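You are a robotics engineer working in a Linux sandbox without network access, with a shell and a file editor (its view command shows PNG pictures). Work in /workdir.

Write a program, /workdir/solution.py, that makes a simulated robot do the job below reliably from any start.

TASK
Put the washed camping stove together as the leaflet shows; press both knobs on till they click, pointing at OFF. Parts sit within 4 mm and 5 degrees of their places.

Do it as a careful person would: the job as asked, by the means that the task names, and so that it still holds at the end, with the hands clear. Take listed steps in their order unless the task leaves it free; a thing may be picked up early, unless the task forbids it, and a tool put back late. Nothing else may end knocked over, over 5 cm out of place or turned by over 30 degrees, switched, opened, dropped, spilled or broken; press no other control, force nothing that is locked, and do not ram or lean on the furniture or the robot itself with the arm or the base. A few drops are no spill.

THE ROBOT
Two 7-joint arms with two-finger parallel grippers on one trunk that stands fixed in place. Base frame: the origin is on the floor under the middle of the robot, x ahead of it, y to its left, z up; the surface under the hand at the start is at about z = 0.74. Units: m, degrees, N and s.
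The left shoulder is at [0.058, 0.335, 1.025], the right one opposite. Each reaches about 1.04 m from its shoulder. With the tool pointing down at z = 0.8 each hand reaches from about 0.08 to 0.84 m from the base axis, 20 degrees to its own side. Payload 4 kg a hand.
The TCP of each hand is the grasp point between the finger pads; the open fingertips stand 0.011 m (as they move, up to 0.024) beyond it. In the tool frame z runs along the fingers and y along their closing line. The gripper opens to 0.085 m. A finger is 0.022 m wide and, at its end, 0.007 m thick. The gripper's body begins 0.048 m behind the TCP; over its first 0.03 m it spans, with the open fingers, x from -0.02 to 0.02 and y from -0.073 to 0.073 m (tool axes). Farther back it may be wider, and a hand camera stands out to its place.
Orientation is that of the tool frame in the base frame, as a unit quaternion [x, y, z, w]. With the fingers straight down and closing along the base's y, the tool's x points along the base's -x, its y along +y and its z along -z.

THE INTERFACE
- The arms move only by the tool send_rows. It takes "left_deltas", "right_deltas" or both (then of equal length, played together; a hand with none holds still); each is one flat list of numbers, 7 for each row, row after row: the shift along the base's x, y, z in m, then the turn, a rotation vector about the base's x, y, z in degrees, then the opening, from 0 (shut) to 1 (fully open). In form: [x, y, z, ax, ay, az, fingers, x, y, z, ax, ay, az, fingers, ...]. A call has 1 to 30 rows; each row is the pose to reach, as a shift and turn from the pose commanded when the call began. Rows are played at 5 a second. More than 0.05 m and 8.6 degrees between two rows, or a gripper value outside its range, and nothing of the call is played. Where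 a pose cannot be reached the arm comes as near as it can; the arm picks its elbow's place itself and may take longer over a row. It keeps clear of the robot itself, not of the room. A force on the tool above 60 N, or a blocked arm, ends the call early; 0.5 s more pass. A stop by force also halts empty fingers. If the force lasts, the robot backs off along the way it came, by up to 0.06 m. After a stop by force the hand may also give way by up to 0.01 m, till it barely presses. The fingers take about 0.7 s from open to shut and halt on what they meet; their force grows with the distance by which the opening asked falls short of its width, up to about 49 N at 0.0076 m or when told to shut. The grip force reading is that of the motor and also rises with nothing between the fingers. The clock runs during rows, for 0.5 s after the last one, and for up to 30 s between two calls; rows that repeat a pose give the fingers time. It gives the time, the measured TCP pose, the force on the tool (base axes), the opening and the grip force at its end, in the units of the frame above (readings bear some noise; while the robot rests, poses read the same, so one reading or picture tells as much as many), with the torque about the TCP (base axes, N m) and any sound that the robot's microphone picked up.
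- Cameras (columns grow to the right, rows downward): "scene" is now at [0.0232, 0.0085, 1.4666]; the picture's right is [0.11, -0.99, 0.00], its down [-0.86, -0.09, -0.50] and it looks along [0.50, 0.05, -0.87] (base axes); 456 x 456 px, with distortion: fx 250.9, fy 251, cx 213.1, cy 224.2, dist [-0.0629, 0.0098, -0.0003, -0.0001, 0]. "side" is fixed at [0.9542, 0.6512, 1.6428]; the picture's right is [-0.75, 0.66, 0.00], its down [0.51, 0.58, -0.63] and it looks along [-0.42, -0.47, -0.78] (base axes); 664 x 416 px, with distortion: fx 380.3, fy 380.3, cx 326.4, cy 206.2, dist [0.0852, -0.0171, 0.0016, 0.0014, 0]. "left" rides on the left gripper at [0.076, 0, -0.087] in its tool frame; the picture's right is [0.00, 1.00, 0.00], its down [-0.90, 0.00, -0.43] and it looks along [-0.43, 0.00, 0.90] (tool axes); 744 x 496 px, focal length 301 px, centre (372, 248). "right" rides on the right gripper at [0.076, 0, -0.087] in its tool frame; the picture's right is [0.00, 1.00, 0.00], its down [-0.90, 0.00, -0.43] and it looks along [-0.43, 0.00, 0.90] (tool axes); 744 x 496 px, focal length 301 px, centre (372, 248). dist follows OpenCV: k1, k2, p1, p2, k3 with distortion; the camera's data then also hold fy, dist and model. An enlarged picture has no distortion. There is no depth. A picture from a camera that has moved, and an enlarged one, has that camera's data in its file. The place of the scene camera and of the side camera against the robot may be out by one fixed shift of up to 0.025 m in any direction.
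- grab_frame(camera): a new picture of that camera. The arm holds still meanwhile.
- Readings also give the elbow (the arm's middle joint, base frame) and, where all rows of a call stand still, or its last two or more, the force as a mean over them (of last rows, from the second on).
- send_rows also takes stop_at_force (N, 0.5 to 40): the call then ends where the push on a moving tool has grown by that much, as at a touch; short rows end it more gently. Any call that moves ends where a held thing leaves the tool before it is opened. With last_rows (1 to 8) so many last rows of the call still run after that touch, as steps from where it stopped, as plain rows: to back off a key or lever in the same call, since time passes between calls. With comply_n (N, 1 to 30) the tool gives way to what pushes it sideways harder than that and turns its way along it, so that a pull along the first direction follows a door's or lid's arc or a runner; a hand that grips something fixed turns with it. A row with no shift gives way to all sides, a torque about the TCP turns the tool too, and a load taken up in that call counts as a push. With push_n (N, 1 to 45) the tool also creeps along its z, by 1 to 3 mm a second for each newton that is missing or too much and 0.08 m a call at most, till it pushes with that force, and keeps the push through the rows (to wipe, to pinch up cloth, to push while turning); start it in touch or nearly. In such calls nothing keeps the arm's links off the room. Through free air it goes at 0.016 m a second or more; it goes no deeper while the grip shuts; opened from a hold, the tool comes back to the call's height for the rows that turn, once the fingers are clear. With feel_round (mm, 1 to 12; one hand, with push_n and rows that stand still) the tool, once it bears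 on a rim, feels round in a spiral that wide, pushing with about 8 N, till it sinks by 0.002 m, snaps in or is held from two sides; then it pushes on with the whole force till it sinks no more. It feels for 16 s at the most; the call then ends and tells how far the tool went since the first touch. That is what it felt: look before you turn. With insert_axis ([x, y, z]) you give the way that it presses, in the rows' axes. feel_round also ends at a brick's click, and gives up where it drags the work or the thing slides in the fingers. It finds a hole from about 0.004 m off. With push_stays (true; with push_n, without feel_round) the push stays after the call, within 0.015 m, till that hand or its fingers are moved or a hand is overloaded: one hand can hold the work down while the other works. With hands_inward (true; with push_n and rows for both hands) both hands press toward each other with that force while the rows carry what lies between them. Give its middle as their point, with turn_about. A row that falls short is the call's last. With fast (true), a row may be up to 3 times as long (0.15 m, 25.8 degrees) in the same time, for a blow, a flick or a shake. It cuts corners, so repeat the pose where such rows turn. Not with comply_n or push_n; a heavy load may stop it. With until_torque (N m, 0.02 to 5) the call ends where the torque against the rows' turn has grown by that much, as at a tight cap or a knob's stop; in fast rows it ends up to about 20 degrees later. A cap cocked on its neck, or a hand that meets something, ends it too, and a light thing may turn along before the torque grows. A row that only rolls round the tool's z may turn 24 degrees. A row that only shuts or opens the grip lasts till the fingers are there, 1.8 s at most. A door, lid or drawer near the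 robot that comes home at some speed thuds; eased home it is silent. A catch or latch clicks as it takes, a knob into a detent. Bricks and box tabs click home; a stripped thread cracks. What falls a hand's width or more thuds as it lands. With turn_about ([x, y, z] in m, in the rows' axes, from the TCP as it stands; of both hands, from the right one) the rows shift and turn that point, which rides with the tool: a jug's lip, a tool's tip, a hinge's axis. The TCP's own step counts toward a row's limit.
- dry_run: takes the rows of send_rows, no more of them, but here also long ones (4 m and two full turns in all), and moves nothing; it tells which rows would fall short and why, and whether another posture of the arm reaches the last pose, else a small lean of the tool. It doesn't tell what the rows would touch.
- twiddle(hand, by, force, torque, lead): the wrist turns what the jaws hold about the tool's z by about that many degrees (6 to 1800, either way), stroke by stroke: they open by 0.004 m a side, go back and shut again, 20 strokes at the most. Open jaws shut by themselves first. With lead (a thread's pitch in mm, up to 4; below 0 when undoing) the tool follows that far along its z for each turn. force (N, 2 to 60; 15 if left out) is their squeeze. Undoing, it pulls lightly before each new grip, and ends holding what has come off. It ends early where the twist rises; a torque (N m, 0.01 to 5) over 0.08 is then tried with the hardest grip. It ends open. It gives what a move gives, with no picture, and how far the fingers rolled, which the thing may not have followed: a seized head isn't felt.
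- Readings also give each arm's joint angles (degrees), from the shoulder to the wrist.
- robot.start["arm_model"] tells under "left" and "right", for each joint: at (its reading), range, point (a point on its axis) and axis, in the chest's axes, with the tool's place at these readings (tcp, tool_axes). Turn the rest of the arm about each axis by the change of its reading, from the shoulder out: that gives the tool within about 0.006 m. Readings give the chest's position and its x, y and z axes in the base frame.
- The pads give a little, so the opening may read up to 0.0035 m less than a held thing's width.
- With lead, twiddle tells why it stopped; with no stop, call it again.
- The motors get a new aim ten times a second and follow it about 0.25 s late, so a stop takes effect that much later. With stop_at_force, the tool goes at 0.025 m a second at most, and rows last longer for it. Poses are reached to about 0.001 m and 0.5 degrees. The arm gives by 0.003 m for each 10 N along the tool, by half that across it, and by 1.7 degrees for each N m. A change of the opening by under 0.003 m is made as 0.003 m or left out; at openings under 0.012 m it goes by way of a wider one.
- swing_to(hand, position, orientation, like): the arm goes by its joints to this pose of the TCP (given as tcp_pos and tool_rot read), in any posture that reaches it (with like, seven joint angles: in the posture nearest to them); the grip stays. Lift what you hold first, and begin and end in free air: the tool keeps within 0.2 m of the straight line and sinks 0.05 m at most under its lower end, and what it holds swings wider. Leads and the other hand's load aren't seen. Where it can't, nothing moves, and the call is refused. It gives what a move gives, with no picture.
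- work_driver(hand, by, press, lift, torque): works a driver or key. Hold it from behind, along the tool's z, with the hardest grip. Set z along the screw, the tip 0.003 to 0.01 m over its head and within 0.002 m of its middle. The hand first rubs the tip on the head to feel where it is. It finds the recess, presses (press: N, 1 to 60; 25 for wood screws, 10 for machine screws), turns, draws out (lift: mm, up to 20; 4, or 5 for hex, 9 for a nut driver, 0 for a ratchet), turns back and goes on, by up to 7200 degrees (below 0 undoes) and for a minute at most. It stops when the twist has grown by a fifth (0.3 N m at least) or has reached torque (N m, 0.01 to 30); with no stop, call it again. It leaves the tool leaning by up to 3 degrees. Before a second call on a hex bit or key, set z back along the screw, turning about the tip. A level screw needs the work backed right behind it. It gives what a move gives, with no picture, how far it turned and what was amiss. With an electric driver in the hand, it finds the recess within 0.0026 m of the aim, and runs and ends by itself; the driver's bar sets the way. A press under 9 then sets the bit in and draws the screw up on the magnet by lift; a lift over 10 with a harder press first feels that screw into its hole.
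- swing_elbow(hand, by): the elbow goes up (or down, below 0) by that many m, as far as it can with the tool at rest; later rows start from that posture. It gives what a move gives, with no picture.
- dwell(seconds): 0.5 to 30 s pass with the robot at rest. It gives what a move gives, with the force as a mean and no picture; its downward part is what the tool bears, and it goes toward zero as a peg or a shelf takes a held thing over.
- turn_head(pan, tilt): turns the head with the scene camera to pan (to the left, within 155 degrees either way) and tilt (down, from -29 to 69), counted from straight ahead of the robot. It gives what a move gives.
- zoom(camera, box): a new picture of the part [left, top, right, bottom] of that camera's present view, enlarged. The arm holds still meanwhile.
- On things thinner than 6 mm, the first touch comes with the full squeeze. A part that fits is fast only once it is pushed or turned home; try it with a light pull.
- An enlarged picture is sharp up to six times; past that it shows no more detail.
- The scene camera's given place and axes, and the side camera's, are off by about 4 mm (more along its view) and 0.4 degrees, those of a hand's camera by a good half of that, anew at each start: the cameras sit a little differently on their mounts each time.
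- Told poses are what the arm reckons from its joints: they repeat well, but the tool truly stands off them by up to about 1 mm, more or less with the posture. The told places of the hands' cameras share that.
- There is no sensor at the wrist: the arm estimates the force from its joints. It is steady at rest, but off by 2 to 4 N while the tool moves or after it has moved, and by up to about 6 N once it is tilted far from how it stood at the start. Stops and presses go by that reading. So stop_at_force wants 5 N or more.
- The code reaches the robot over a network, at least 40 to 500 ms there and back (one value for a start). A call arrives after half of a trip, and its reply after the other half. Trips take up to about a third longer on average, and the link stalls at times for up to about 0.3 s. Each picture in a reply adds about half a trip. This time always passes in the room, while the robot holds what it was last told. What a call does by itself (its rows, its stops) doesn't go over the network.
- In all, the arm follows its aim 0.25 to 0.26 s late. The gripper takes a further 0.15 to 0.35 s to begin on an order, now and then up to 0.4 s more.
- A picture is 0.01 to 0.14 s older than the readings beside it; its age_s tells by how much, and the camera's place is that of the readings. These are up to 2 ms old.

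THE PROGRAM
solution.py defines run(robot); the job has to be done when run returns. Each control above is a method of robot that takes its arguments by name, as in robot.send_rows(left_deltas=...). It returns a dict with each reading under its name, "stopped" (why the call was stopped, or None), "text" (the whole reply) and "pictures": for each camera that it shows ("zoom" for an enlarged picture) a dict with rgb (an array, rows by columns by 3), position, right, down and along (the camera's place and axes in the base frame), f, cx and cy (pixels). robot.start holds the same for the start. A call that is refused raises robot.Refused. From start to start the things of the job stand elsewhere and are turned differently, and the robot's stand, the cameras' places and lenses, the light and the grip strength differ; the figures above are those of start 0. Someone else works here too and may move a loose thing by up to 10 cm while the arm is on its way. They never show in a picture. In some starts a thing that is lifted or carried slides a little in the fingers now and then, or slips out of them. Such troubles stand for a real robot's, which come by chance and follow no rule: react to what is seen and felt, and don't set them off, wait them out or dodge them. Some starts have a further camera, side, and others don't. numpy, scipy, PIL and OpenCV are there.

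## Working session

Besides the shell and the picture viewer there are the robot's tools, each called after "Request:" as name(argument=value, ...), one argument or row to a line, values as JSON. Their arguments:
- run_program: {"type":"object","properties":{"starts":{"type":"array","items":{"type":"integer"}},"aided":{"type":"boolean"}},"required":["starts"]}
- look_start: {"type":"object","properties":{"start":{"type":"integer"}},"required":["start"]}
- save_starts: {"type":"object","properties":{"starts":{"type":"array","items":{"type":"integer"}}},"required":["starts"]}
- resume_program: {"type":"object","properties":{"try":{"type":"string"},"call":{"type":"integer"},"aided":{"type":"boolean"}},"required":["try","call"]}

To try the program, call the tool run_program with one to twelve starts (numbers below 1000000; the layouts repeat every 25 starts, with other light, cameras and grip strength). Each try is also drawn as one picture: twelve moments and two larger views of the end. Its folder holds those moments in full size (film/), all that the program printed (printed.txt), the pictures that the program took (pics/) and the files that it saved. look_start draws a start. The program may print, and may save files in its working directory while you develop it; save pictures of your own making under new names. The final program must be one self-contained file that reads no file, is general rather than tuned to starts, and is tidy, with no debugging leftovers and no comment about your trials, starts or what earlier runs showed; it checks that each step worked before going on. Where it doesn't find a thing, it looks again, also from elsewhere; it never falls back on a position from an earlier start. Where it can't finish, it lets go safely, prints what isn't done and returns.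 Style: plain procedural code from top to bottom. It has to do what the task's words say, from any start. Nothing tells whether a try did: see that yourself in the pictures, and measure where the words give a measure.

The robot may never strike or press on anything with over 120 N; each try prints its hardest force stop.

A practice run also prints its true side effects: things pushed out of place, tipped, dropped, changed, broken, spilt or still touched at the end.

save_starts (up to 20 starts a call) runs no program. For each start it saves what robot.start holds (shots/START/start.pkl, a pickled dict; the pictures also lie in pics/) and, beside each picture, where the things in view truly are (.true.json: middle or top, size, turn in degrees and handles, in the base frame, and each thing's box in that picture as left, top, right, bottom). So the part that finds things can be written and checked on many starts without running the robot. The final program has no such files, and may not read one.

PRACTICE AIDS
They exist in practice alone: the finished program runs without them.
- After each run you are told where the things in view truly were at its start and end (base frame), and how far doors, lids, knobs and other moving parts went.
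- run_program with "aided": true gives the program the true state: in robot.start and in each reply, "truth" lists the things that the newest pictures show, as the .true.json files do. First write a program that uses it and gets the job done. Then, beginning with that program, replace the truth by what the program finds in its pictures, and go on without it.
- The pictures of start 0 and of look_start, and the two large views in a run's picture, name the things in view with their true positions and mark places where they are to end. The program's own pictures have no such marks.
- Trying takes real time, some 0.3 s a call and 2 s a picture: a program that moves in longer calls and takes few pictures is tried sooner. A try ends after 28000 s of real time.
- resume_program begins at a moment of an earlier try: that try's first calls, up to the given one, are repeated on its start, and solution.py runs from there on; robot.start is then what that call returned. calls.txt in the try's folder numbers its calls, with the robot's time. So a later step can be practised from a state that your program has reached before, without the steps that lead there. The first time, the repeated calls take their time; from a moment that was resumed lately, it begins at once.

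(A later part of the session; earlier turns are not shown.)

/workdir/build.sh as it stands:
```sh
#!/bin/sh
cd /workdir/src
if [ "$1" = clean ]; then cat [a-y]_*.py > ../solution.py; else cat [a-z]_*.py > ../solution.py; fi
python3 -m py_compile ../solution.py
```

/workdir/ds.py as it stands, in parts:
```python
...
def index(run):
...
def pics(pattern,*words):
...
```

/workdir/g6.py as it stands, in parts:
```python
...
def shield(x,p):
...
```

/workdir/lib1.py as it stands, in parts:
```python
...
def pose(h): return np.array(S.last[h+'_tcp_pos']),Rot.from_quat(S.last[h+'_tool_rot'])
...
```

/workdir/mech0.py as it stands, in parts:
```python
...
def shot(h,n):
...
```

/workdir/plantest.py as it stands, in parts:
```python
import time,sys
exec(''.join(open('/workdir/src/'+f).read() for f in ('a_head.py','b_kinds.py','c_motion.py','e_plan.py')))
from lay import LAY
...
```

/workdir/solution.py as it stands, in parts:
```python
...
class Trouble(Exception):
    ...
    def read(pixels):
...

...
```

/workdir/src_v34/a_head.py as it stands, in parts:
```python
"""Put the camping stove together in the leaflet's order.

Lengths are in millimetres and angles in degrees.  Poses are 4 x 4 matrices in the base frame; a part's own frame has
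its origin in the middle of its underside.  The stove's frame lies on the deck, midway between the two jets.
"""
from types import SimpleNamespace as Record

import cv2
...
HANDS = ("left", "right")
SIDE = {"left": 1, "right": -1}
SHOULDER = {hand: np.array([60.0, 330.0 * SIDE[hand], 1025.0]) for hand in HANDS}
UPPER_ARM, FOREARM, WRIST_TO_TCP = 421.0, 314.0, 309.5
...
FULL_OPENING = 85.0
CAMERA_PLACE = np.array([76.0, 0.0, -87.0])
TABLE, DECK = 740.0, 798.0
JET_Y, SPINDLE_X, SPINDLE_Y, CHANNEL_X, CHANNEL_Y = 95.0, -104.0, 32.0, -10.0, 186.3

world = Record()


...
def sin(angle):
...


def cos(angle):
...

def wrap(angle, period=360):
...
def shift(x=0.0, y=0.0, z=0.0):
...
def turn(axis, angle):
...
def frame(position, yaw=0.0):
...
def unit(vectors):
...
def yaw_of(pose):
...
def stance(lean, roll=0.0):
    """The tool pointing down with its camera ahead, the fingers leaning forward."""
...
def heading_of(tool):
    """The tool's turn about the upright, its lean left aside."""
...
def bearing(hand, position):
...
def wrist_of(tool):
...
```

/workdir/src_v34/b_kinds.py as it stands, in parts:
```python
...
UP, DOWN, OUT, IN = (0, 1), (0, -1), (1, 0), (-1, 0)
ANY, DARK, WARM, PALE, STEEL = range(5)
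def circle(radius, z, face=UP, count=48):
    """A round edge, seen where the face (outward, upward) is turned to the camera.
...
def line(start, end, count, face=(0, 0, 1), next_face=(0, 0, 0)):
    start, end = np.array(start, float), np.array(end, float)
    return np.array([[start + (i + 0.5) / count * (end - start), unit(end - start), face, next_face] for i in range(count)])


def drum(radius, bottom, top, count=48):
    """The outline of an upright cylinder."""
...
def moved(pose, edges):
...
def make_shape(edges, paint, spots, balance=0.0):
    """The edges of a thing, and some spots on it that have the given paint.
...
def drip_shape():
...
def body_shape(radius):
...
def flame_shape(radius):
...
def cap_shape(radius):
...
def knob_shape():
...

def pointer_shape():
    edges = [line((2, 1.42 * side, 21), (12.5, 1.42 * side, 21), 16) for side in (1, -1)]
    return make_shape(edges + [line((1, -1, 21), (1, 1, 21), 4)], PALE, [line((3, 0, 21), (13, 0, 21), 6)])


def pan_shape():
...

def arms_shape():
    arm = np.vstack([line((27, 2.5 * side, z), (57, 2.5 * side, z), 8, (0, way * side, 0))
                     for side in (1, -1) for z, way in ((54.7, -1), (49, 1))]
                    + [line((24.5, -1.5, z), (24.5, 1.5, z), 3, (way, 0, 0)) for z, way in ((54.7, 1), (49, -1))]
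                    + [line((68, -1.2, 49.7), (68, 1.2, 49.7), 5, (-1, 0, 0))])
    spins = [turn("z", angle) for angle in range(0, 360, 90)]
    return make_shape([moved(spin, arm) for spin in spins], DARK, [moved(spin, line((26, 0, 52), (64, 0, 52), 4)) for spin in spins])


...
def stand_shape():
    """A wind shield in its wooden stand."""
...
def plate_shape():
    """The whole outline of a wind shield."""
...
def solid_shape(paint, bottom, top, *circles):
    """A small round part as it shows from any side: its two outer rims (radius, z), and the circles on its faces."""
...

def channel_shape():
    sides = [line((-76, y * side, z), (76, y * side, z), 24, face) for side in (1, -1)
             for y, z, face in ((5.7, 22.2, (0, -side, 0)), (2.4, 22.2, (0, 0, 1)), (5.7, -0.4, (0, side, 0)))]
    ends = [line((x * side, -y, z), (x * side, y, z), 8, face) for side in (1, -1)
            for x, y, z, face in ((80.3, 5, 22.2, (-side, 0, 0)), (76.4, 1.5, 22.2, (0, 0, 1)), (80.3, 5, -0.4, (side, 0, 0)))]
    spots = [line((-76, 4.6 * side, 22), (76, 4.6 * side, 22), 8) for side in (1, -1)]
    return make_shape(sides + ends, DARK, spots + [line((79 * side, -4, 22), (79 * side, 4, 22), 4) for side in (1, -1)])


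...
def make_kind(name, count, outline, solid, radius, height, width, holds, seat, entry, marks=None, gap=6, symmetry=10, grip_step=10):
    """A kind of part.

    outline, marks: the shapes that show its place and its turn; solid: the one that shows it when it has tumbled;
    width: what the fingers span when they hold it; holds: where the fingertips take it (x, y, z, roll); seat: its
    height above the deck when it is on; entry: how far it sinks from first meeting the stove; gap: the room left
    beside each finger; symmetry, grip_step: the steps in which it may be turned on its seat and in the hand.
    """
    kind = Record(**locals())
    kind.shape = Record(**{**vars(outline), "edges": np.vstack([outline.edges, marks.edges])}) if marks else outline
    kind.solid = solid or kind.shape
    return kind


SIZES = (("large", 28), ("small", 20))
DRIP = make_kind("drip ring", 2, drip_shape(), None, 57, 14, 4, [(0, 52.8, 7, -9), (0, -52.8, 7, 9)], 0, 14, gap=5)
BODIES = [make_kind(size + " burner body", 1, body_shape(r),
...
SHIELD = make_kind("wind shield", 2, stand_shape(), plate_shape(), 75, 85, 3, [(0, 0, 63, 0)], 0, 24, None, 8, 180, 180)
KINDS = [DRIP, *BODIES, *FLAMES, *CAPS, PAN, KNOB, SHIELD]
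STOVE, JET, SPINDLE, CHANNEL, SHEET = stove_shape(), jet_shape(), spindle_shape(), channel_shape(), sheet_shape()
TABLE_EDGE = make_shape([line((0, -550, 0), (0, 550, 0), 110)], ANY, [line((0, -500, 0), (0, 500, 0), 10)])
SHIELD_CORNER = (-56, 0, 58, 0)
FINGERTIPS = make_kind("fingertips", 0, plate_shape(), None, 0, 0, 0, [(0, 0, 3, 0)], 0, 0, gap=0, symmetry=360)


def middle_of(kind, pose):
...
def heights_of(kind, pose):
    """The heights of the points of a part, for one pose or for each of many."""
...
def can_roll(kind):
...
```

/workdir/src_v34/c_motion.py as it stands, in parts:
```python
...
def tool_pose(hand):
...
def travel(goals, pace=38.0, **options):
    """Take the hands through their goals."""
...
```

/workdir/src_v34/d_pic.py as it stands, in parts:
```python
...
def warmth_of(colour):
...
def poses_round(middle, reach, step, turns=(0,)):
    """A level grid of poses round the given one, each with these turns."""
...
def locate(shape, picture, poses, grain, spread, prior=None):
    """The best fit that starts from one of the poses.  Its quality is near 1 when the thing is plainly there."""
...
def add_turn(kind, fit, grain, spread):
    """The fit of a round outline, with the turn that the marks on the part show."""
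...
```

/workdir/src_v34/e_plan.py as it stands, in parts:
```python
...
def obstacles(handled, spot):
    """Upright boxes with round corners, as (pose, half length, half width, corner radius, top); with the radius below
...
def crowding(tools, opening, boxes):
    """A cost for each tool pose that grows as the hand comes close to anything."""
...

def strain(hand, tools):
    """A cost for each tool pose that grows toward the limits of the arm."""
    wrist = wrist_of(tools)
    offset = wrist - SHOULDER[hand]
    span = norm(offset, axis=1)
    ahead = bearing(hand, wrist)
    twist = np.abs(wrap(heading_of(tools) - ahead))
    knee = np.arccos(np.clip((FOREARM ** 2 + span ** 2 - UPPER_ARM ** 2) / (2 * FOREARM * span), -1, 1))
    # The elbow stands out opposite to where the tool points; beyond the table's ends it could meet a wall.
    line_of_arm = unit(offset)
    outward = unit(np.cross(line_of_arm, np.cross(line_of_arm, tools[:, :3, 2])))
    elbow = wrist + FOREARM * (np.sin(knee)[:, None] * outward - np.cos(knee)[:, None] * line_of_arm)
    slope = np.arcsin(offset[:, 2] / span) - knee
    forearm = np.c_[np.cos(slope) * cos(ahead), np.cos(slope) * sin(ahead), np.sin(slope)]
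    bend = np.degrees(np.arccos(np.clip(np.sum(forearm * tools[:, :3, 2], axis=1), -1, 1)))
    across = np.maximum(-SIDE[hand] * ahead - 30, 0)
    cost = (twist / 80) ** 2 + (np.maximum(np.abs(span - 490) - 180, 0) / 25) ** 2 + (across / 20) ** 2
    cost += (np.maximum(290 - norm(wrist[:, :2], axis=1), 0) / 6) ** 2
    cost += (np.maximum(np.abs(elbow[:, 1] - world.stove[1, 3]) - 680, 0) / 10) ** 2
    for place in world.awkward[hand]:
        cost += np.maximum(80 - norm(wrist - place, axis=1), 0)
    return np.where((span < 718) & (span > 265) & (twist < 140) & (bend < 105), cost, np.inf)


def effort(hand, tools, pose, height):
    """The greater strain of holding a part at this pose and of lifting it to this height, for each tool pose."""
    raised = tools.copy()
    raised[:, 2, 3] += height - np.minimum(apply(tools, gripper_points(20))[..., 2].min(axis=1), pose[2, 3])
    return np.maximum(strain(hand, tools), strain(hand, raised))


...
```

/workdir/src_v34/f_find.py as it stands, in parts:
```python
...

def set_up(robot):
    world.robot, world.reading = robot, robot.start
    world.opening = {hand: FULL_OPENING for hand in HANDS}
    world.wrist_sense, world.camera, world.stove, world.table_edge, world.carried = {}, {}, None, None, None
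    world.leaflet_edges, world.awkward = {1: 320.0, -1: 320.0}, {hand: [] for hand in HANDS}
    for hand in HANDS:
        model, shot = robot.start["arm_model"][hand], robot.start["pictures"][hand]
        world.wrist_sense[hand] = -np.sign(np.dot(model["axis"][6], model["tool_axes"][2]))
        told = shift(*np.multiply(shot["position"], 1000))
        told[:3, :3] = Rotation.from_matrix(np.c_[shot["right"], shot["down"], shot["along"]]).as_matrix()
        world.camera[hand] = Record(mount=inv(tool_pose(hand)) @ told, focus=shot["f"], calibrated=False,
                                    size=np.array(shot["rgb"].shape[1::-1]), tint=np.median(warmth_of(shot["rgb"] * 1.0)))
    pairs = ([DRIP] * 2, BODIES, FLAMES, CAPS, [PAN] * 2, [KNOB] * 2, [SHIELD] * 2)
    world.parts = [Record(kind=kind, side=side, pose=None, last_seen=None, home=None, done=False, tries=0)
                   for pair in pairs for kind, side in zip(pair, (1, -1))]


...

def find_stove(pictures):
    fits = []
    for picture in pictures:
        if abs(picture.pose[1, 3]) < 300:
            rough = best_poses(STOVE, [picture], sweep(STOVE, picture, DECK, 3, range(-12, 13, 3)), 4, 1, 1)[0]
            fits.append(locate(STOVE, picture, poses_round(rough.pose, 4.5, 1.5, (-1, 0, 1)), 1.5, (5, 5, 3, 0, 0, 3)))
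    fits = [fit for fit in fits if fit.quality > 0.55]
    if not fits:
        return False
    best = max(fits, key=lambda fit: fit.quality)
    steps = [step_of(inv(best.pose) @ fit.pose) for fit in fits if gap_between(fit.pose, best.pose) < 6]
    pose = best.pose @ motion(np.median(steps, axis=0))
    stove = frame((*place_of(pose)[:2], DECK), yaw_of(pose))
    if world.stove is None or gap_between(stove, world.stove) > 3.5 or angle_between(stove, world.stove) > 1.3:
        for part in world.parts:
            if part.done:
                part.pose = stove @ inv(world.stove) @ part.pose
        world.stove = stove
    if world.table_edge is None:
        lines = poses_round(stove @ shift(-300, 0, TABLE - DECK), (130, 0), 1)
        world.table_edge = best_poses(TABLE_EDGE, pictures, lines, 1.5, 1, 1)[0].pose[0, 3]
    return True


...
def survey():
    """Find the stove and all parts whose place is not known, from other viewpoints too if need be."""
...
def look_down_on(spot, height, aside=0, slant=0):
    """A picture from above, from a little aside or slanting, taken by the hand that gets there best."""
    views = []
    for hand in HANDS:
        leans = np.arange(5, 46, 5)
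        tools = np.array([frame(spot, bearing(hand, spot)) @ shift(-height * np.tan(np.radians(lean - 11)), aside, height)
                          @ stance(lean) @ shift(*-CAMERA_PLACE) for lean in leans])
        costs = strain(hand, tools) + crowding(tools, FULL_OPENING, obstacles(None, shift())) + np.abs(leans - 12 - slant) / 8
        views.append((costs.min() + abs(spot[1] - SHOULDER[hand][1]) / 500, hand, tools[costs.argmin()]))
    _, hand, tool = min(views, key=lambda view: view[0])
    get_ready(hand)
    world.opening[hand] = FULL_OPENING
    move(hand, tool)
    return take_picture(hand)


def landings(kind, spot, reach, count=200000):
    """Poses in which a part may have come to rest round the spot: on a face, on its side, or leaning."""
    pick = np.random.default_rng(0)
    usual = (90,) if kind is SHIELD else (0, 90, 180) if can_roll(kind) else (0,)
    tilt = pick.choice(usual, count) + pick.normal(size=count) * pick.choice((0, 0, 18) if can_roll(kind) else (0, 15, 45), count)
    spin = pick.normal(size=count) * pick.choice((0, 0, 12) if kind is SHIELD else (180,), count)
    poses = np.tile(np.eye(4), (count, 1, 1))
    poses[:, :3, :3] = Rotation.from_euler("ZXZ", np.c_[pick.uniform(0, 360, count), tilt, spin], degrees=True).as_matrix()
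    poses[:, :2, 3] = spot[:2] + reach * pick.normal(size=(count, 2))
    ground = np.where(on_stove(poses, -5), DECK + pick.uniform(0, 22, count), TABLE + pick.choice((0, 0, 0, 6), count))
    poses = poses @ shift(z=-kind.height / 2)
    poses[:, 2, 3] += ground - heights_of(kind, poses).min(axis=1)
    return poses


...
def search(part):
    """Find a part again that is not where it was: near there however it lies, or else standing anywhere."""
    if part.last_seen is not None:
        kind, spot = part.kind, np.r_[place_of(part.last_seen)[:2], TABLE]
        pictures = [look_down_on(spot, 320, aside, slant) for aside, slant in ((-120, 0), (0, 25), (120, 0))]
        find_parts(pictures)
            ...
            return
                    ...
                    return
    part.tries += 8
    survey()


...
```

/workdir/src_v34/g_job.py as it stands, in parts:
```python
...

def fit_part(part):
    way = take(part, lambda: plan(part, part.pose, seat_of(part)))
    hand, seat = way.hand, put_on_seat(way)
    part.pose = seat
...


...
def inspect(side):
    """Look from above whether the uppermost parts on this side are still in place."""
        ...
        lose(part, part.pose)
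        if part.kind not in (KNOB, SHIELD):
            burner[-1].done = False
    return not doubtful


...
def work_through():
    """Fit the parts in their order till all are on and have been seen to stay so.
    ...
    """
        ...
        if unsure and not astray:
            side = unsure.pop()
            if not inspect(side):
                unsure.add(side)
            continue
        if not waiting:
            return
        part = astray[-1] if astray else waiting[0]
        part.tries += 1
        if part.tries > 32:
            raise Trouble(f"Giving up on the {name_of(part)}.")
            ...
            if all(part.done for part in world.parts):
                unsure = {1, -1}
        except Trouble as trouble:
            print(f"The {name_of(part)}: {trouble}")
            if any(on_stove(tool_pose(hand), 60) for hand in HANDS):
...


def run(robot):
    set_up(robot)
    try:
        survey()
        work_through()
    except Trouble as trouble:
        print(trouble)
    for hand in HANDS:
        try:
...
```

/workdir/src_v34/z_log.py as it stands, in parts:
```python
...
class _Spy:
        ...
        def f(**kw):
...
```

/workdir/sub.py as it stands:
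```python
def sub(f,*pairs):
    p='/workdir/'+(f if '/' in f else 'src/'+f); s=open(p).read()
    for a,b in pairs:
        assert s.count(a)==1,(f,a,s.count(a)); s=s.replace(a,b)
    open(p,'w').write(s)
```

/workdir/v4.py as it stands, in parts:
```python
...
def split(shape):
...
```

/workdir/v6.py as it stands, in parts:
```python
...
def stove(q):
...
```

View /workdir/m.png

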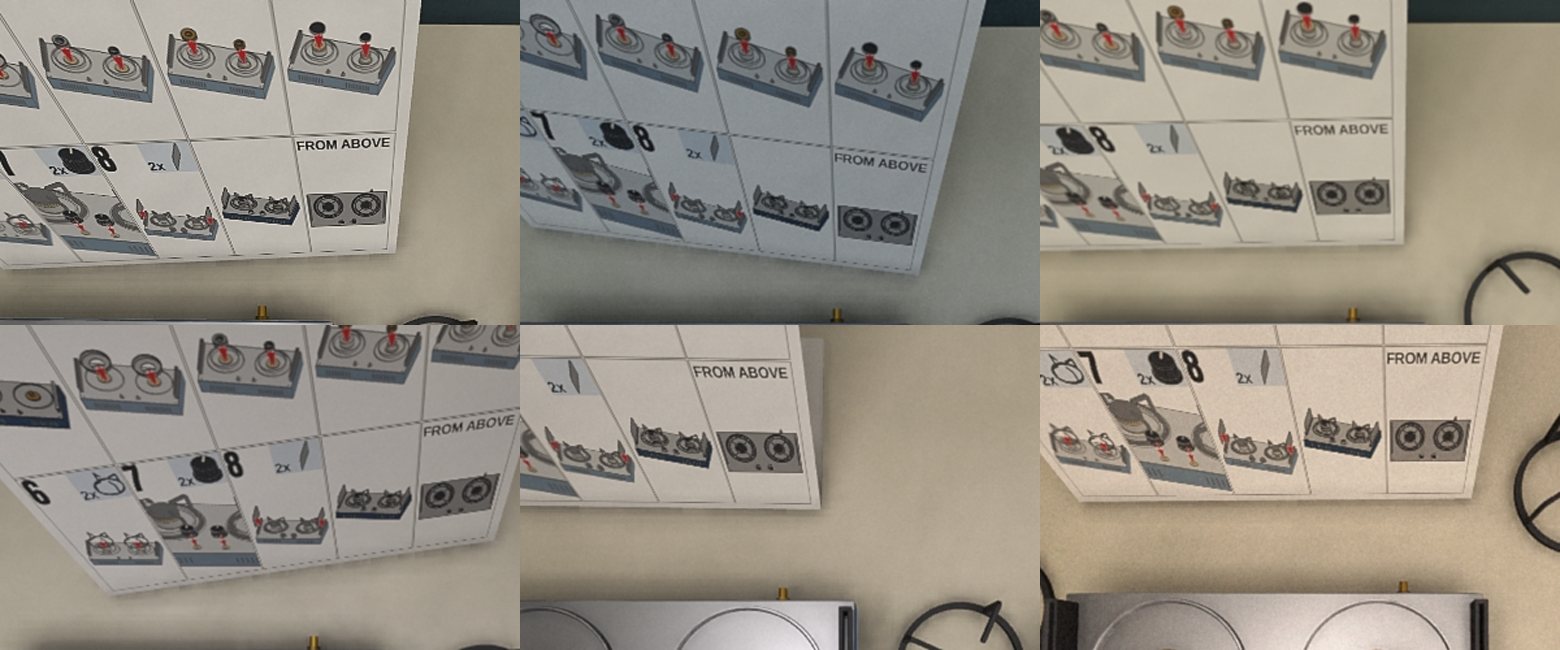

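```bash
cd /workdir; ./build.sh clean; wc -l solution.py; awk 'length>120{print FILENAME":"FNR": "$0}' src/[a-g]_*.py | sed 's/src\///' ; python3 - <<'E'
import ast,re,collections
s=open('/workdir/solution.py').read(); t=ast.parse(s)
names=collections.Counter(n.id for n in ast.walk(t) if isinstance(n,ast.Name) and isinstance(n.ctx,ast.Load))
for n in t.body:
    if isinstance(n,(ast.FunctionDef,ast.ClassDef)):
        if not names[n.name]: print('unused',n.name)
        if isinstance(n,ast.FunctionDef):
            loads={m.id for m in ast.walk(n) if isinstance(m,ast.Name) and isinstance(m.ctx,ast.Load)}
            st={m.id for m in ast.walk(n) if isinstance(m,ast.Name) and isinstance(m.ctx,ast.Store)}|{a.arg for a in n.args.args}
            if st-loads-{'_'}: print(n.name,'unused locals',st-loads-{'_'})
    elif isinstance(n,ast.Assign):
        for m in ast.walk(n.targets[0]):
            if isinstance(m,ast.Name) and not names[m.id]: print('unused',m.id)
print('no doc:',[n.name for n in t.body if isinstance(n,ast.FunctionDef) and not ast.get_docstring(n) and n.end_lineno-n.lineno>4])
E
```

```text
1509 solution.py
b_kinds.py:20:     return np.array([[start + (i + 0.5) / count * (end - start), unit(end - start), face, next_face] for i in range(count)])
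b_kinds.py:36:     edge = line((radius, 0, bottom), (radius, 0, top), int((top - bottom) / 3) + 2, (cos(10), sin(10), 0), (cos(10), -sin(10), 0))
b_kinds.py:49:     return make_shape([circle(56.7, 14.3, UP, 72), circle(53.55, 13.8, UP, 72), circle(27.9, 1)], STEEL, [circle(36, 2, UP, 12)])
b_kinds.py:53:     return make_shape([circle(radius - 1.05, 20), circle(radius - 0.1, 1, OUT), circle(15.9, 20), circle(10.4, 13.5, UP, 24),
b_kinds.py:58:     return make_shape([drum(radius - 0.1, 5.6, 16), circle(12.9, 16, UP, 36)], WARM, [circle(radius / 2 + 5, 16, UP, 12)])
b_kinds.py:68:     return make_shape([circle(radius, 12.1, UP, 64), circle(radius, 5.6, OUT, 64)], DARK, [circle(radius - 5, 12, UP, 9), circle(6, 15, UP, 3)])
b_kinds.py:72:     return make_shape([circle(14.05, 21, UP, 24), circle(17.9, -0.3, OUT), circle(15.5, 19.3, IN)], DARK, [circle(10, 21, UP, 12)])
b_kinds.py:81:     return make_shape([drum(68.05, 0, 6.9, 96), circle(61, 6.9, OUT, 96), circle(61, 0, IN, 96)], DARK, [circle(64.5, 3, UP, 24)])
b_kinds.py:90:     return make_shape([moved(spin, arm) for spin in spins], DARK, [moved(spin, line((26, 0, 52), (64, 0, 52), 4)) for spin in spins])
b_kinds.py:131:     return make_shape([circle(25.5, 5, UP, 64), circle(8.05, 18.2, UP, 32), circle(9.9, 16.3, IN, 32)], WARM, [circle(17, 5, UP, 12)])
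b_kinds.py:135:     return make_shape([drum(8.95, 0, 2, 36), circle(2, 14, UP, 16), circle(3, 13, IN, 16)], WARM, [circle(6.5, 2, UP, 8)])
b_kinds.py:142:             for x, y, z, face in ((80.3, 5, 22.2, (-side, 0, 0)), (76.4, 1.5, 22.2, (0, 0, 1)), (80.3, 5, -0.4, (side, 0, 0)))]
b_kinds.py:144:     return make_shape(sides + ends, DARK, spots + [line((79 * side, -4, 22), (79 * side, 4, 22), 4) for side in (1, -1)])
b_kinds.py:168: def make_kind(name, count, outline, solid, radius, height, width, holds, seat, entry, marks=None, gap=6, symmetry=10, grip_step=10):
b_kinds.py:185:                     solid_shape(STEEL, (r - 0.1, 0), (r - 0.5, 19.7), (15.9, 20, UP), (10.4, 13.5, UP), (10.4, 0, DOWN)),
b_kinds.py:190: CAPS = [make_kind(size + " burner cap", 1, cap_shape(r + 2), solid_shape(DARK, (r + 2, 5.6), (r + 2, 12.1), (12.4, 0, DOWN)),
c_motion.py:125:     return max([heights_of(part.kind, part.pose).max() for part in world.parts if part.pose is not None] + [TABLE + 89]) + 25
d_pic.py:125:     offset = offsets[2:-2][best[1]] + size * np.clip((before - after) / np.minimum(before - 2 * middle + after, -1e-6), -1, 1) / 2
d_pic.py:196:         cells, pattern = points[:, :2] @ (1, 1j) * spin / grain + half * (1 + 1j), np.zeros((2 * half + 1,) * 2, complex)
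d_pic.py:197:         np.add.at(pattern, (np.rint(cells.imag).astype(int), np.rint(cells.real).astype(int)), (ways[:, :2] @ (1, 1j) * spin) ** 2)
d_pic.py:229:     return add_turn(kind, locate(kind.outline, picture, poses_round(pose, reach, grain, turns), grain, spread), grain, spread)
e_plan.py:4:     x, y = (SPINDLE_X, SPINDLE_Y) if part.kind is KNOB else (CHANNEL_X, CHANNEL_Y) if part.kind is SHIELD else (0, JET_Y)
e_plan.py:27:             boxes.append((frame(middle_of(part.kind, part.pose), yaw_of(part.pose)), *size, heights_of(part.kind, part.pose).max() + 1))
e_plan.py:29:     boxes += [(part.home, 84, 18, 0, TABLE + 30) for part in world.parts if part.kind is SHIELD and part.home is not None]
e_plan.py:96:     """The ways in which the fingers can hold a part that goes from one tilt to another, with the tool's pose in its frame."""
e_plan.py:105:             leans, faces = leans[:11], [shift(z=kind.height / 2) @ turn("y", angle) @ shift(z=-14) for angle in (90, -90)]
f_find.py:14:                                     size=np.array(shot["rgb"].shape[1::-1]), tint=np.median(warmth_of(shot["rgb"] * 1.0)))
f_find.py:40:         travel({hand: [frame((x + offset, (y + offset) * SIDE[hand], TABLE + 420)) @ stance(lean) @ shift(*-CAMERA_PLACE)]
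f_find.py:134:         tools = np.array([frame(spot, bearing(hand, spot)) @ shift(-height * np.tan(np.radians(lean - 11)), aside, height)
f_find.py:136:         costs = strain(hand, tools) + crowding(tools, FULL_OPENING, obstacles(None, shift())) + np.abs(leans - 12 - slant) / 8
f_find.py:149:     tilt = pick.choice(usual, count) + pick.normal(size=count) * pick.choice((0, 0, 18) if can_roll(kind) else (0, 15, 45), count)
f_find.py:152:     poses[:, :3, :3] = Rotation.from_euler("ZXZ", np.c_[pick.uniform(0, 360, count), tilt, spin], degrees=True).as_matrix()
f_find.py:220:                 view = look_down_on(middle_of(kind, guess), 260, aside * np.sign(guess[1, 3] - world.stove[1, 3]), slant)
g_job.py:81:     fit = locate(shape, picture, poses_round(base, 5.6, 0.7), 0.8, (2, 2, 0.4, 0, 0, 0.3 if kind is SHIELD else 0), base)
g_job.py:234:     doubtful = [part for part in done if part.kind in (PAN, KNOB, SHIELD)] + [part for part in burner if part.kind is not PAN][-1:]
make_kind unused locals {'radius', 'holds', 'height', 'symmetry', 'count', 'gap', 'seat', 'grip_step', 'entry', 'width', 'name'}
unused run
no doc: ['arms_shape', 'channel_shape', 'stove_shape', 'set_up', 'find_stove', 'fit_part', 'run']
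```

```bash
cd /workdir; python3 - <<'E'
from sub import sub
sub('a_head.py',
('''"""Put the camping stove together in the leaflet's order.

''','''"""Put the camping stove together in the leaflet's order.

The order is: drip rings, burner bodies, flame rings, caps, pan supports, knobs, wind shields; the large burner is the
left one.  The hand cameras find each thing by matching its edges.  A part is measured before it is taken, in the
fingers and on its seat; one that has been moved or has slipped out is looked for, set upright and taken again.

'''),
("world = Record()\n","# What is known of the robot, the stove and the parts; filled by set_up.\nworld = Record()\n"))
sub('b_kinds.py',
("""    start, end = np.array(start, float), np.array(end, float)
    return np.array([[start + (i + 0.5) / count * (end - start), unit(end - start), face, next_face] for i in range(count)])
""","""    way = np.subtract(end, start, dtype=float)
    return np.array([[start + (i + 0.5) / count * way, unit(way), face, next_face] for i in range(count)])
"""),
("""    edge = line((radius, 0, bottom), (radius, 0, top), int((top - bottom) / 3) + 2, (cos(10), sin(10), 0), (cos(10), -sin(10), 0))
""","""    faces = (cos(10), sin(10), 0), (cos(10), -sin(10), 0)
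    edge = line((radius, 0, bottom), (radius, 0, top), int((top - bottom) / 3) + 2, *faces)
"""),
("""    return make_shape([circle(56.7, 14.3, UP, 72), circle(53.55, 13.8, UP, 72), circle(27.9, 1)], STEEL, [circle(36, 2, UP, 12)])
""","""    edges = [circle(56.7, 14.3, UP, 72), circle(53.55, 13.8, UP, 72), circle(27.9, 1)]
    return make_shape(edges, STEEL, [circle(36, 2, UP, 12)])
"""),
("""    return make_shape([circle(radius - 1.05, 20), circle(radius - 0.1, 1, OUT), circle(15.9, 20), circle(10.4, 13.5, UP, 24),
                       circle(10.4, 0, IN, 24)], STEEL, [circle(radius / 2 + 7.5, 20, UP, 12)])
""","""    edges = [circle(radius - 1.05, 20), circle(radius - 0.1, 1, OUT), circle(15.9, 20), circle(10.4, 13.5, UP, 24),
             circle(10.4, 0, IN, 24)]
    return make_shape(edges, STEEL, [circle(radius / 2 + 7.5, 20, UP, 12)])
"""),
("""    return make_shape([drum(radius - 0.1, 5.6, 16), circle(12.9, 16, UP, 36)], WARM, [circle(radius / 2 + 5, 16, UP, 12)])
""","""    edges = [drum(radius - 0.1, 5.6, 16), circle(12.9, 16, UP, 36)]
    return make_shape(edges, WARM, [circle(radius / 2 + 5, 16, UP, 12)])
"""),
("""    return make_shape([circle(radius, 12.1, UP, 64), circle(radius, 5.6, OUT, 64)], DARK, [circle(radius - 5, 12, UP, 9), circle(6, 15, UP, 3)])
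""","""    edges = [circle(radius, 12.1, UP, 64), circle(radius, 5.6, OUT, 64)]
    return make_shape(edges, DARK, [circle(radius - 5, 12, UP, 9), circle(6, 15, UP, 3)])
"""),
("""    return make_shape([circle(14.05, 21, UP, 24), circle(17.9, -0.3, OUT), circle(15.5, 19.3, IN)], DARK, [circle(10, 21, UP, 12)])
""","""    edges = [circle(14.05, 21, UP, 24), circle(17.9, -0.3, OUT), circle(15.5, 19.3, IN)]
    return make_shape(edges, DARK, [circle(10, 21, UP, 12)])
"""),
("""def pointer_shape():
""",'''def pointer_shape():
    """The pale line on a knob; it points at OFF when it runs along the stove's x."""
'''),
("""    return make_shape([drum(68.05, 0, 6.9, 96), circle(61, 6.9, OUT, 96), circle(61, 0, IN, 96)], DARK, [circle(64.5, 3, UP, 24)])
""","""    edges = [drum(68.05, 0, 6.9, 96), circle(61, 6.9, OUT, 96), circle(61, 0, IN, 96)]
    return make_shape(edges, DARK, [circle(64.5, 3, UP, 24)])
"""),
("""def arms_shape():
""",'''def arms_shape():
    """The four arms of a pan support."""
'''),
("""    spins = [turn("z", angle) for angle in range(0, 360, 90)]
    return make_shape([moved(spin, arm) for spin in spins], DARK, [moved(spin, line((26, 0, 52), (64, 0, 52), 4)) for spin in spins])
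""","""    spins, spots = [turn("z", angle) for angle in range(0, 360, 90)], line((26, 0, 52), (64, 0, 52), 4)
    return make_shape([moved(spin, arm) for spin in spins], DARK, [moved(spin, spots) for spin in spins])
"""),
("""    return make_shape([circle(25.5, 5, UP, 64), circle(8.05, 18.2, UP, 32), circle(9.9, 16.3, IN, 32)], WARM, [circle(17, 5, UP, 12)])
""","""    edges = [circle(25.5, 5, UP, 64), circle(8.05, 18.2, UP, 32), circle(9.9, 16.3, IN, 32)]
    return make_shape(edges, WARM, [circle(17, 5, UP, 12)])
"""),
("""    return make_shape([drum(8.95, 0, 2, 36), circle(2, 14, UP, 16), circle(3, 13, IN, 16)], WARM, [circle(6.5, 2, UP, 8)])
""","""    edges = [drum(8.95, 0, 2, 36), circle(2, 14, UP, 16), circle(3, 13, IN, 16)]
    return make_shape(edges, WARM, [circle(6.5, 2, UP, 8)])
"""),
("""def channel_shape():
""",'''def channel_shape():
    """The slotted rail that takes a wind shield."""
'''),
("""            for x, y, z, face in ((80.3, 5, 22.2, (-side, 0, 0)), (76.4, 1.5, 22.2, (0, 0, 1)), (80.3, 5, -0.4, (side, 0, 0)))]
""","""            for x, y, z, face in ((80.3, 5, 22.2, (-side, 0, 0)), (76.4, 1.5, 22.2, (0, 0, 1)),
                                  (80.3, 5, -0.4, (side, 0, 0)))]
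"""),
("""    return make_shape(sides + ends, DARK, spots + [line((79 * side, -4, 22), (79 * side, 4, 22), 4) for side in (1, -1)])
""","""    spots += [line((79 * side, -4, 22), (79 * side, 4, 22), 4) for side in (1, -1)]
    return make_shape(sides + ends, DARK, spots)
"""),
("""def make_kind(name, count, outline, solid, radius, height, width, holds, seat, entry, marks=None, gap=6, symmetry=10, grip_step=10):
""","""def make_kind(name, count, outline, radius, height, width, holds, seat, entry, solid=None, marks=None, gap=6,
              symmetry=10, grip_step=10):
"""),
("""    kind = Record(**locals())
    kind.shape = Record(**{**vars(outline), "edges": np.vstack([outline.edges, marks.edges])}) if marks else outline
    kind.solid = solid or kind.shape
    return kind
""","""    shape = Record(**{**vars(outline), "edges": np.vstack([outline.edges, marks.edges])}) if marks else outline
    return Record(name=name, count=count, outline=outline, marks=marks, shape=shape, solid=solid or shape,
                  radius=radius, height=height, width=width, holds=holds, seat=seat, entry=entry, gap=gap,
                  symmetry=symmetry, grip_step=grip_step)
"""))
p='/workdir/src/b_kinds.py'; s=open(p).read()
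a=s.index('DRIP = make_kind('); b=s.index('KINDS = [')
s=s[:a]+'''DRIP = make_kind("drip ring", 2, drip_shape(), radius=57, height=14, width=4,
                 holds=[(0, 52.8, 7, -9), (0, -52.8, 7, 9)], seat=0, entry=14, gap=5)
BODIES = [make_kind(size + " burner body", 1, body_shape(r), radius=r, height=20, width=2 * r,
                    holds=[(0, 0, 6, 0)], seat=5, entry=13,
                    solid=solid_shape(STEEL, (r - 0.1, 0), (r - 0.5, 19.7), (15.9, 20, UP), (10.4, 13.5, UP),
                                      (10.4, 0, DOWN)))
          for size, r in SIZES]
FLAMES = [make_kind(size + " flame ring", 1, flame_shape(r + 1), radius=r + 1, height=16, width=2 * r + 2,
                    holds=[(0, 0, 6.5, 0)], seat=19, entry=6,
                    solid=solid_shape(WARM, (r + 0.9, 5.6), (r + 0.9, 16), (12.9, 16, UP), (15.4, 0, DOWN),
                                      (12.9, 0, DOWN)))
          for size, r in SIZES]
CAPS = [make_kind(size + " burner cap", 1, cap_shape(r + 2), radius=r + 2, height=15, width=2 * r + 4,
                  holds=[(0, 0, 6, 0)], seat=29, entry=6,
                  solid=solid_shape(DARK, (r + 2, 5.6), (r + 2, 12.1), (12.4, 0, DOWN)))
        for size, r in SIZES]
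PAN = make_kind("pan support", 2, pan_shape(), radius=68.5, height=56, width=4.5,
                holds=[(-50, 0, 38, 0)], seat=0, entry=15, marks=arms_shape(), gap=8, symmetry=90, grip_step=90)
KNOB = make_kind("knob", 2, knob_shape(), radius=18, height=21, width=31.5,
                 holds=[(0, 0, 6, 0)], seat=3, entry=11, marks=pointer_shape(), symmetry=360,
                 solid=solid_shape(DARK, (17.9, 0), (15.4, 20.3), (3.3, 0, DOWN)))
SHIELD = make_kind("wind shield", 2, stand_shape(), radius=75, height=85, width=3,
                   holds=[(0, 0, 63, 0)], seat=0, entry=24, solid=plate_shape(), gap=8, symmetry=180, grip_step=180)
'''+s[b:]
s=s.replace('''FINGERTIPS = make_kind("fingertips", 0, plate_shape(), None, 0, 0, 0, [(0, 0, 3, 0)], 0, 0, gap=0, symmetry=360)
''','''
# Pressing on a lying shield is planned like carrying a part of no size.
FINGERTIPS = make_kind("fingertips", 0, plate_shape(), radius=0, height=0, width=0,
                       holds=[(0, 0, 3, 0)], seat=0, entry=0, gap=0, symmetry=360)
''')
open(p,'w').write(s)
sub('c_motion.py',
("""    return max([heights_of(part.kind, part.pose).max() for part in world.parts if part.pose is not None] + [TABLE + 89]) + 25
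""","""    tops = [heights_of(part.kind, part.pose).max() for part in world.parts if part.pose is not None]
    return max(tops + [TABLE + 89]) + 25
"""))
sub('d_pic.py',
("""    offset = offsets[2:-2][best[1]] + size * np.clip((before - after) / np.minimum(before - 2 * middle + after, -1e-6), -1, 1) / 2
""","""    fraction = np.clip((before - after) / np.minimum(before - 2 * middle + after, -1e-6), -1, 1) / 2
    offset = offsets[2:-2][best[1]] + size * fraction
"""),
("""        cells, pattern = points[:, :2] @ (1, 1j) * spin / grain + half * (1 + 1j), np.zeros((2 * half + 1,) * 2, complex)
        np.add.at(pattern, (np.rint(cells.imag).astype(int), np.rint(cells.real).astype(int)), (ways[:, :2] @ (1, 1j) * spin) ** 2)
""","""        cells = np.rint(points[:, :2] @ (1, 1j) * spin / grain + half * (1 + 1j))
        pattern = np.zeros((2 * half + 1, 2 * half + 1), complex)
        np.add.at(pattern, (cells.imag.astype(int), cells.real.astype(int)), (ways[:, :2] @ (1, 1j) * spin) ** 2)
"""),
("""    return add_turn(kind, locate(kind.outline, picture, poses_round(pose, reach, grain, turns), grain, spread), grain, spread)
""","""    fit = locate(kind.outline, picture, poses_round(pose, reach, grain, turns), grain, spread)
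    return add_turn(kind, fit, grain, spread)
"""))
sub('e_plan.py',
("""    x, y = (SPINDLE_X, SPINDLE_Y) if part.kind is KNOB else (CHANNEL_X, CHANNEL_Y) if part.kind is SHIELD else (0, JET_Y)
""","""    x, y = {KNOB.name: (SPINDLE_X, SPINDLE_Y), SHIELD.name: (CHANNEL_X, CHANNEL_Y)}.get(part.kind.name, (0, JET_Y))
"""),
("""            boxes.append((frame(middle_of(part.kind, part.pose), yaw_of(part.pose)), *size, heights_of(part.kind, part.pose).max() + 1))
""","""            top = heights_of(part.kind, part.pose).max() + 1
            boxes.append((frame(middle_of(part.kind, part.pose), yaw_of(part.pose)), *size, top))
"""),
("""    boxes += [(part.home, 84, 18, 0, TABLE + 30) for part in world.parts if part.kind is SHIELD and part.home is not None]
    return boxes + [(world.stove @ shift(-23), 106, 195, 0, DECK)]
""","""    stands = [part.home for part in world.parts if part.kind is SHIELD and part.home is not None]
    return boxes + [(stand, 84, 18, 0, TABLE + 30) for stand in stands] + [(world.stove @ shift(-23), 106, 195, 0, DECK)]
""".replace("    return boxes + [(stand, 84, 18, 0, TABLE + 30) for stand in stands] + [","    boxes += [(stand, 84, 18, 0, TABLE + 30) for stand in stands]\n    return boxes + [")),
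('''    """The ways in which the fingers can hold a part that goes from one tilt to another, with the tool's pose in its frame."""
''','''    """The ways to hold a part that goes from one tilt to another, each with the tool's pose in the part's frame."""
'''),
("""            leans, faces = leans[:11], [shift(z=kind.height / 2) @ turn("y", angle) @ shift(z=-14) for angle in (90, -90)]
""","""            leans = leans[:11]
            faces = [shift(z=kind.height / 2) @ turn("y", angle) @ shift(z=-14) for angle in (90, -90)]
"""))
p='/workdir/src/e_plan.py'; s=open(p).read()
a=s.index('def strain('); b=s.index('def effort(')
s=s[:a]+'''def strain(hand, tools):
    """A cost for each tool pose that grows toward the limits of the arm."""
    wrist, pointing = wrist_of(tools), tools[:, :3, 2]
    span, chord = norm(wrist - SHOULDER[hand], axis=1), unit(wrist - SHOULDER[hand])
    ahead = bearing(hand, wrist)
    twist = np.abs(wrap(heading_of(tools) - ahead))
    knee = np.arccos(np.clip((FOREARM ** 2 + span ** 2 - UPPER_ARM ** 2) / (2 * FOREARM * span), -1, 1))
    slope = np.arcsin(chord[:, 2]) - knee
    forearm = np.c_[np.cos(slope) * cos(ahead), np.cos(slope) * sin(ahead), np.sin(slope)]
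    bend = np.degrees(np.arccos(np.clip(np.sum(forearm * pointing, axis=1), -1, 1)))
    across = np.maximum(-SIDE[hand] * ahead - 30, 0)
    cost = (twist / 80) ** 2 + (np.maximum(np.abs(span - 490) - 180, 0) / 25) ** 2 + (across / 20) ** 2
    cost += (np.maximum(290 - norm(wrist[:, :2], axis=1), 0) / 6) ** 2
    # The elbow stands out opposite to where the tool points; beyond the table's ends it could meet a wall.
    outward = unit(np.cross(chord, np.cross(chord, pointing)))
    elbow_y = wrist[:, 1] + FOREARM * (np.sin(knee) * outward[:, 1] - np.cos(knee) * chord[:, 1])
    cost += (np.maximum(np.abs(elbow_y - world.stove[1, 3]) - 680, 0) / 10) ** 2
    for place in world.awkward[hand]:
        cost += np.maximum(80 - norm(wrist - place, axis=1), 0)
    return np.where((span < 718) & (span > 265) & (twist < 140) & (bend < 105), cost, np.inf)


'''+s[b:]
open(p,'w').write(s)
sub('f_find.py',
("""def set_up(robot):
""",'''def set_up(robot):
    """Note how the arms and their cameras are built, and list the parts in the leaflet's order."""
'''),
("""        world.camera[hand] = Record(mount=inv(tool_pose(hand)) @ told, focus=shot["f"], calibrated=False,
                                    size=np.array(shot["rgb"].shape[1::-1]), tint=np.median(warmth_of(shot["rgb"] * 1.0)))
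""","""        world.camera[hand] = Record(mount=inv(tool_pose(hand)) @ told, focus=shot["f"], calibrated=False,
                                    size=np.array(shot["rgb"].shape[1::-1]),
                                    tint=np.median(warmth_of(shot["rgb"].astype(float))))
"""),
("""        travel({hand: [frame((x + offset, (y + offset) * SIDE[hand], TABLE + 420)) @ stance(lean) @ shift(*-CAMERA_PLACE)]
                for hand in HANDS})
""","""        travel({hand: [shift(x + offset, (y + offset) * SIDE[hand], TABLE + 420) @ stance(lean) @ shift(*-CAMERA_PLACE)]
                for hand in HANDS})
"""),
("""def find_stove(pictures):
""",'''def find_stove(pictures):
    """Note where the stove and the table's front edge are; tells whether the pictures show the stove."""
'''),
("""    views = []
    for hand in HANDS:
        leans = np.arange(5, 46, 5)
        tools = np.array([frame(spot, bearing(hand, spot)) @ shift(-height * np.tan(np.radians(lean - 11)), aside, height)
                          @ stance(lean) @ shift(*-CAMERA_PLACE) for lean in leans])
        costs = strain(hand, tools) + crowding(tools, FULL_OPENING, obstacles(None, shift())) + np.abs(leans - 12 - slant) / 8
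""","""    views, leans = [], np.arange(5, 46, 5)
    stances = [shift(-height * np.tan(np.radians(lean - 11)), aside, height) @ stance(lean) for lean in leans]
    for hand in HANDS:
        tools = frame(spot, bearing(hand, spot)) @ np.array(stances) @ shift(*-CAMERA_PLACE)
        costs = strain(hand, tools) + crowding(tools, FULL_OPENING, obstacles(None, shift()))
        costs += np.abs(leans - 12 - slant) / 8
"""),
("""    usual = (90,) if kind is SHIELD else (0, 90, 180) if can_roll(kind) else (0,)
    tilt = pick.choice(usual, count) + pick.normal(size=count) * pick.choice((0, 0, 18) if can_roll(kind) else (0, 15, 45), count)
""","""    usual = (90,) if kind is SHIELD else (0, 90, 180) if can_roll(kind) else (0,)
    leaning = (0, 0, 18) if can_roll(kind) else (0, 15, 45)
    tilt = pick.choice(usual, count) + pick.normal(size=count) * pick.choice(leaning, count)
"""),
("""    poses = np.tile(np.eye(4), (count, 1, 1))
    poses[:, :3, :3] = Rotation.from_euler("ZXZ", np.c_[pick.uniform(0, 360, count), tilt, spin], degrees=True).as_matrix()
""","""    poses, angles = np.tile(np.eye(4), (count, 1, 1)), np.c_[pick.uniform(0, 360, count), tilt, spin]
    poses[:, :3, :3] = Rotation.from_euler("ZXZ", angles, degrees=True).as_matrix()
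"""),
("""                view = look_down_on(middle_of(kind, guess), 260, aside * np.sign(guess[1, 3] - world.stove[1, 3]), slant)
""","""                outward = np.sign(guess[1, 3] - world.stove[1, 3])
                view = look_down_on(middle_of(kind, guess), 260, aside * outward, slant)
"""),
("""    part.tries += 8
""","""    part.tries += MOST_TRIES // 4
"""))
sub('a_head.py',("TABLE, DECK = 740.0, 798.0\n","MOST_TRIES = 32\nTABLE, DECK = 740.0, 798.0\n"))
sub('g_job.py',
("""    fit = locate(shape, picture, poses_round(base, 5.6, 0.7), 0.8, (2, 2, 0.4, 0, 0, 0.3 if kind is SHIELD else 0), base)
""","""    spread = (2, 2, 0.4, 0, 0, 0.3 if kind is SHIELD else 0)
    fit = locate(shape, picture, poses_round(base, 5.6, 0.7), 0.8, spread, base)
"""),
("""    doubtful = [part for part in done if part.kind in (PAN, KNOB, SHIELD)] + [part for part in burner if part.kind is not PAN][-1:]
""","""    doubtful = [part for part in done if part.kind in (PAN, KNOB, SHIELD)]
    doubtful += [part for part in burner if part.kind is not PAN][-1:]
"""),
("""        if part.kind not in (KNOB, SHIELD):
            burner[-1].done = False
""","""        if part.kind not in (KNOB, SHIELD):
            # What lies over it has to come off again.
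            burner[-1].done = False
"""),
("""def fit_part(part):
""",'''def fit_part(part):
    """Take the part, put it on its seat and see that it sits; a knob is then pressed home."""
'''),
("""            side = unsure.pop()
            if not inspect(side):
                unsure.add(side)
            continue
""","""            side = unsure.pop()
            try:
                if not inspect(side):
                    unsure.add(side)
            except Trouble as trouble:
                print(f"The stove could not be looked over: {trouble}")
            continue
"""),
("part.tries > 32","part.tries > MOST_TRIES"),
("""def run(robot):
    set_up(robot)
    try:
        survey()
        work_through()
    except Trouble as trouble:
""",'''def run(robot):
    """Do the job, take the hands clear and tell what is left undone."""
    set_up(robot)
    try:
        survey()
        work_through()
    except (Trouble, robot.Refused) as trouble:
'''))
E
./build.sh clean; awk 'length>120{print FILENAME":"FNR": "$0}' src/[a-g]_*.py
cat > /tmp/cmp.py <<'E'
import os,pickle,numpy as np,sys
def load(d):
    g={}; exec(''.join(open(d+'/'+f).read() for f in sorted(os.listdir(d)) if f[0] in 'abcdefg' and f.endswith('.py')),g); return g
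A,B=load('/workdir/src_v34'),load('/workdir/src')
def same(a,b,path):
    if hasattr(a,'__dict__'):
        assert set(vars(a))==set(vars(b)),(path,set(vars(a))^set(vars(b)))
        for k in vars(a): same(getattr(a,k),getattr(b,k),path+'.'+k)
    elif isinstance(a,np.ndarray): assert np.allclose(a,b),path
    else: assert a==b,(path,a,b)
for a,b in zip(A['KINDS']+[A['FINGERTIPS']],B['KINDS']+[B['FINGERTIPS']]): same(a,b,a.name)
for n in 'STOVE JET SPINDLE CHANNEL SHEET TABLE_EDGE'.split(): same(A[n],B[n],n)
same(A['finger_shape'](85.),B['finger_shape'](85.),'f')
print('shapes same')
sys.path.insert(0,'/workdir'); import ds
out=[]
for g in (A,B):
    w=g['world']; R=g['Record']
    pairs = ([g['DRIP']] * 2, g['BODIES'], g['FLAMES'], g['CAPS'], [g['PAN']] * 2, [g['KNOB']] * 2, [g['SHIELD']] * 2)
    w.parts=[R(kind=k) for p in pairs for k in p]
    s=pickle.load(open('/workdir/runs/034_start205/snap0021.pkl','rb'))
    for p,v in zip(w.parts,s.pop('parts')): vars(p).update(v)
    vars(w).update(s)
    o=[g['plan'](p,p.pose,g['seat_of'](p)).cost for p in w.parts]
    o+=list(g['landings'](g['KNOB'],np.array([500,0,740.]),50,100).sum(axis=0).ravel())
    ps=[g['prepare'](d['shot'],d['hand'],d['tool'],d['opening']) for d in list(ds.pics('034_start205','overview'))[2:14]]
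    for p in w.parts: p.pose=None
    w.stove=None; g['find_stove'](ps); g['find_parts'](ps)
    o+=[v for p in w.parts for v in p.pose.ravel()]
    out.append(np.array(o))
print(np.abs(out[0]-out[1]).max())
E
python3 /tmp/cmp.py
```

```text
shapes same
0.0
```

```bash
cd /workdir; python3 - <<'E'
from sub import sub
sub('g_job.py',("""                unsure = {1, -1}
        except Trouble as trouble:
""","""                unsure = {1, -1}
        except (Trouble, world.robot.Refused) as trouble:
"""))
E
./build.sh clean; cp -r src src_v35; cp solution.py solution_v35.py; grep -n "open(\|pickle\|import \|truth" solution.py; grep -n "^ *#" solution.py | cut -c1-150
```

```text
10:from types import SimpleNamespace as Record
12:import cv2
13:import numpy as np
14:from numpy.linalg import inv, norm
15:from scipy.spatial.transform import Rotation
28:# What is known of the robot, the stove and the parts; filled by set_up.
36:# ---------------------------------------------------------------- geometry
132:# ---------------------------------------------------------------- what the things look like
357:# Pressing on a lying shield is planned like carrying a part of no size.
389:# ---------------------------------------------------------------- moving
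532:    # After a push the arm's aim lies lower than the hand, so the first try may end short.
581:# ---------------------------------------------------------------- pictures
656:# ---------------------------------------------------------------- matching shapes to pictures
817:    # A shield may be out of its stand, and a pan support's ring runs together with the stove's rim.
840:# ---------------------------------------------------------------- choosing a grasp
918:    # The elbow stands out opposite to where the tool points; beyond the table's ends it could meet a wall.
1017:# ---------------------------------------------------------------- finding things
1254:# ---------------------------------------------------------------- the steps of the job
1338:    # The cap has the play of all that is under it, the body only its own.
1370:    # The force reading of a leaning tool may stop it in free air.
1502:            # What lies over it has to come off again.
```

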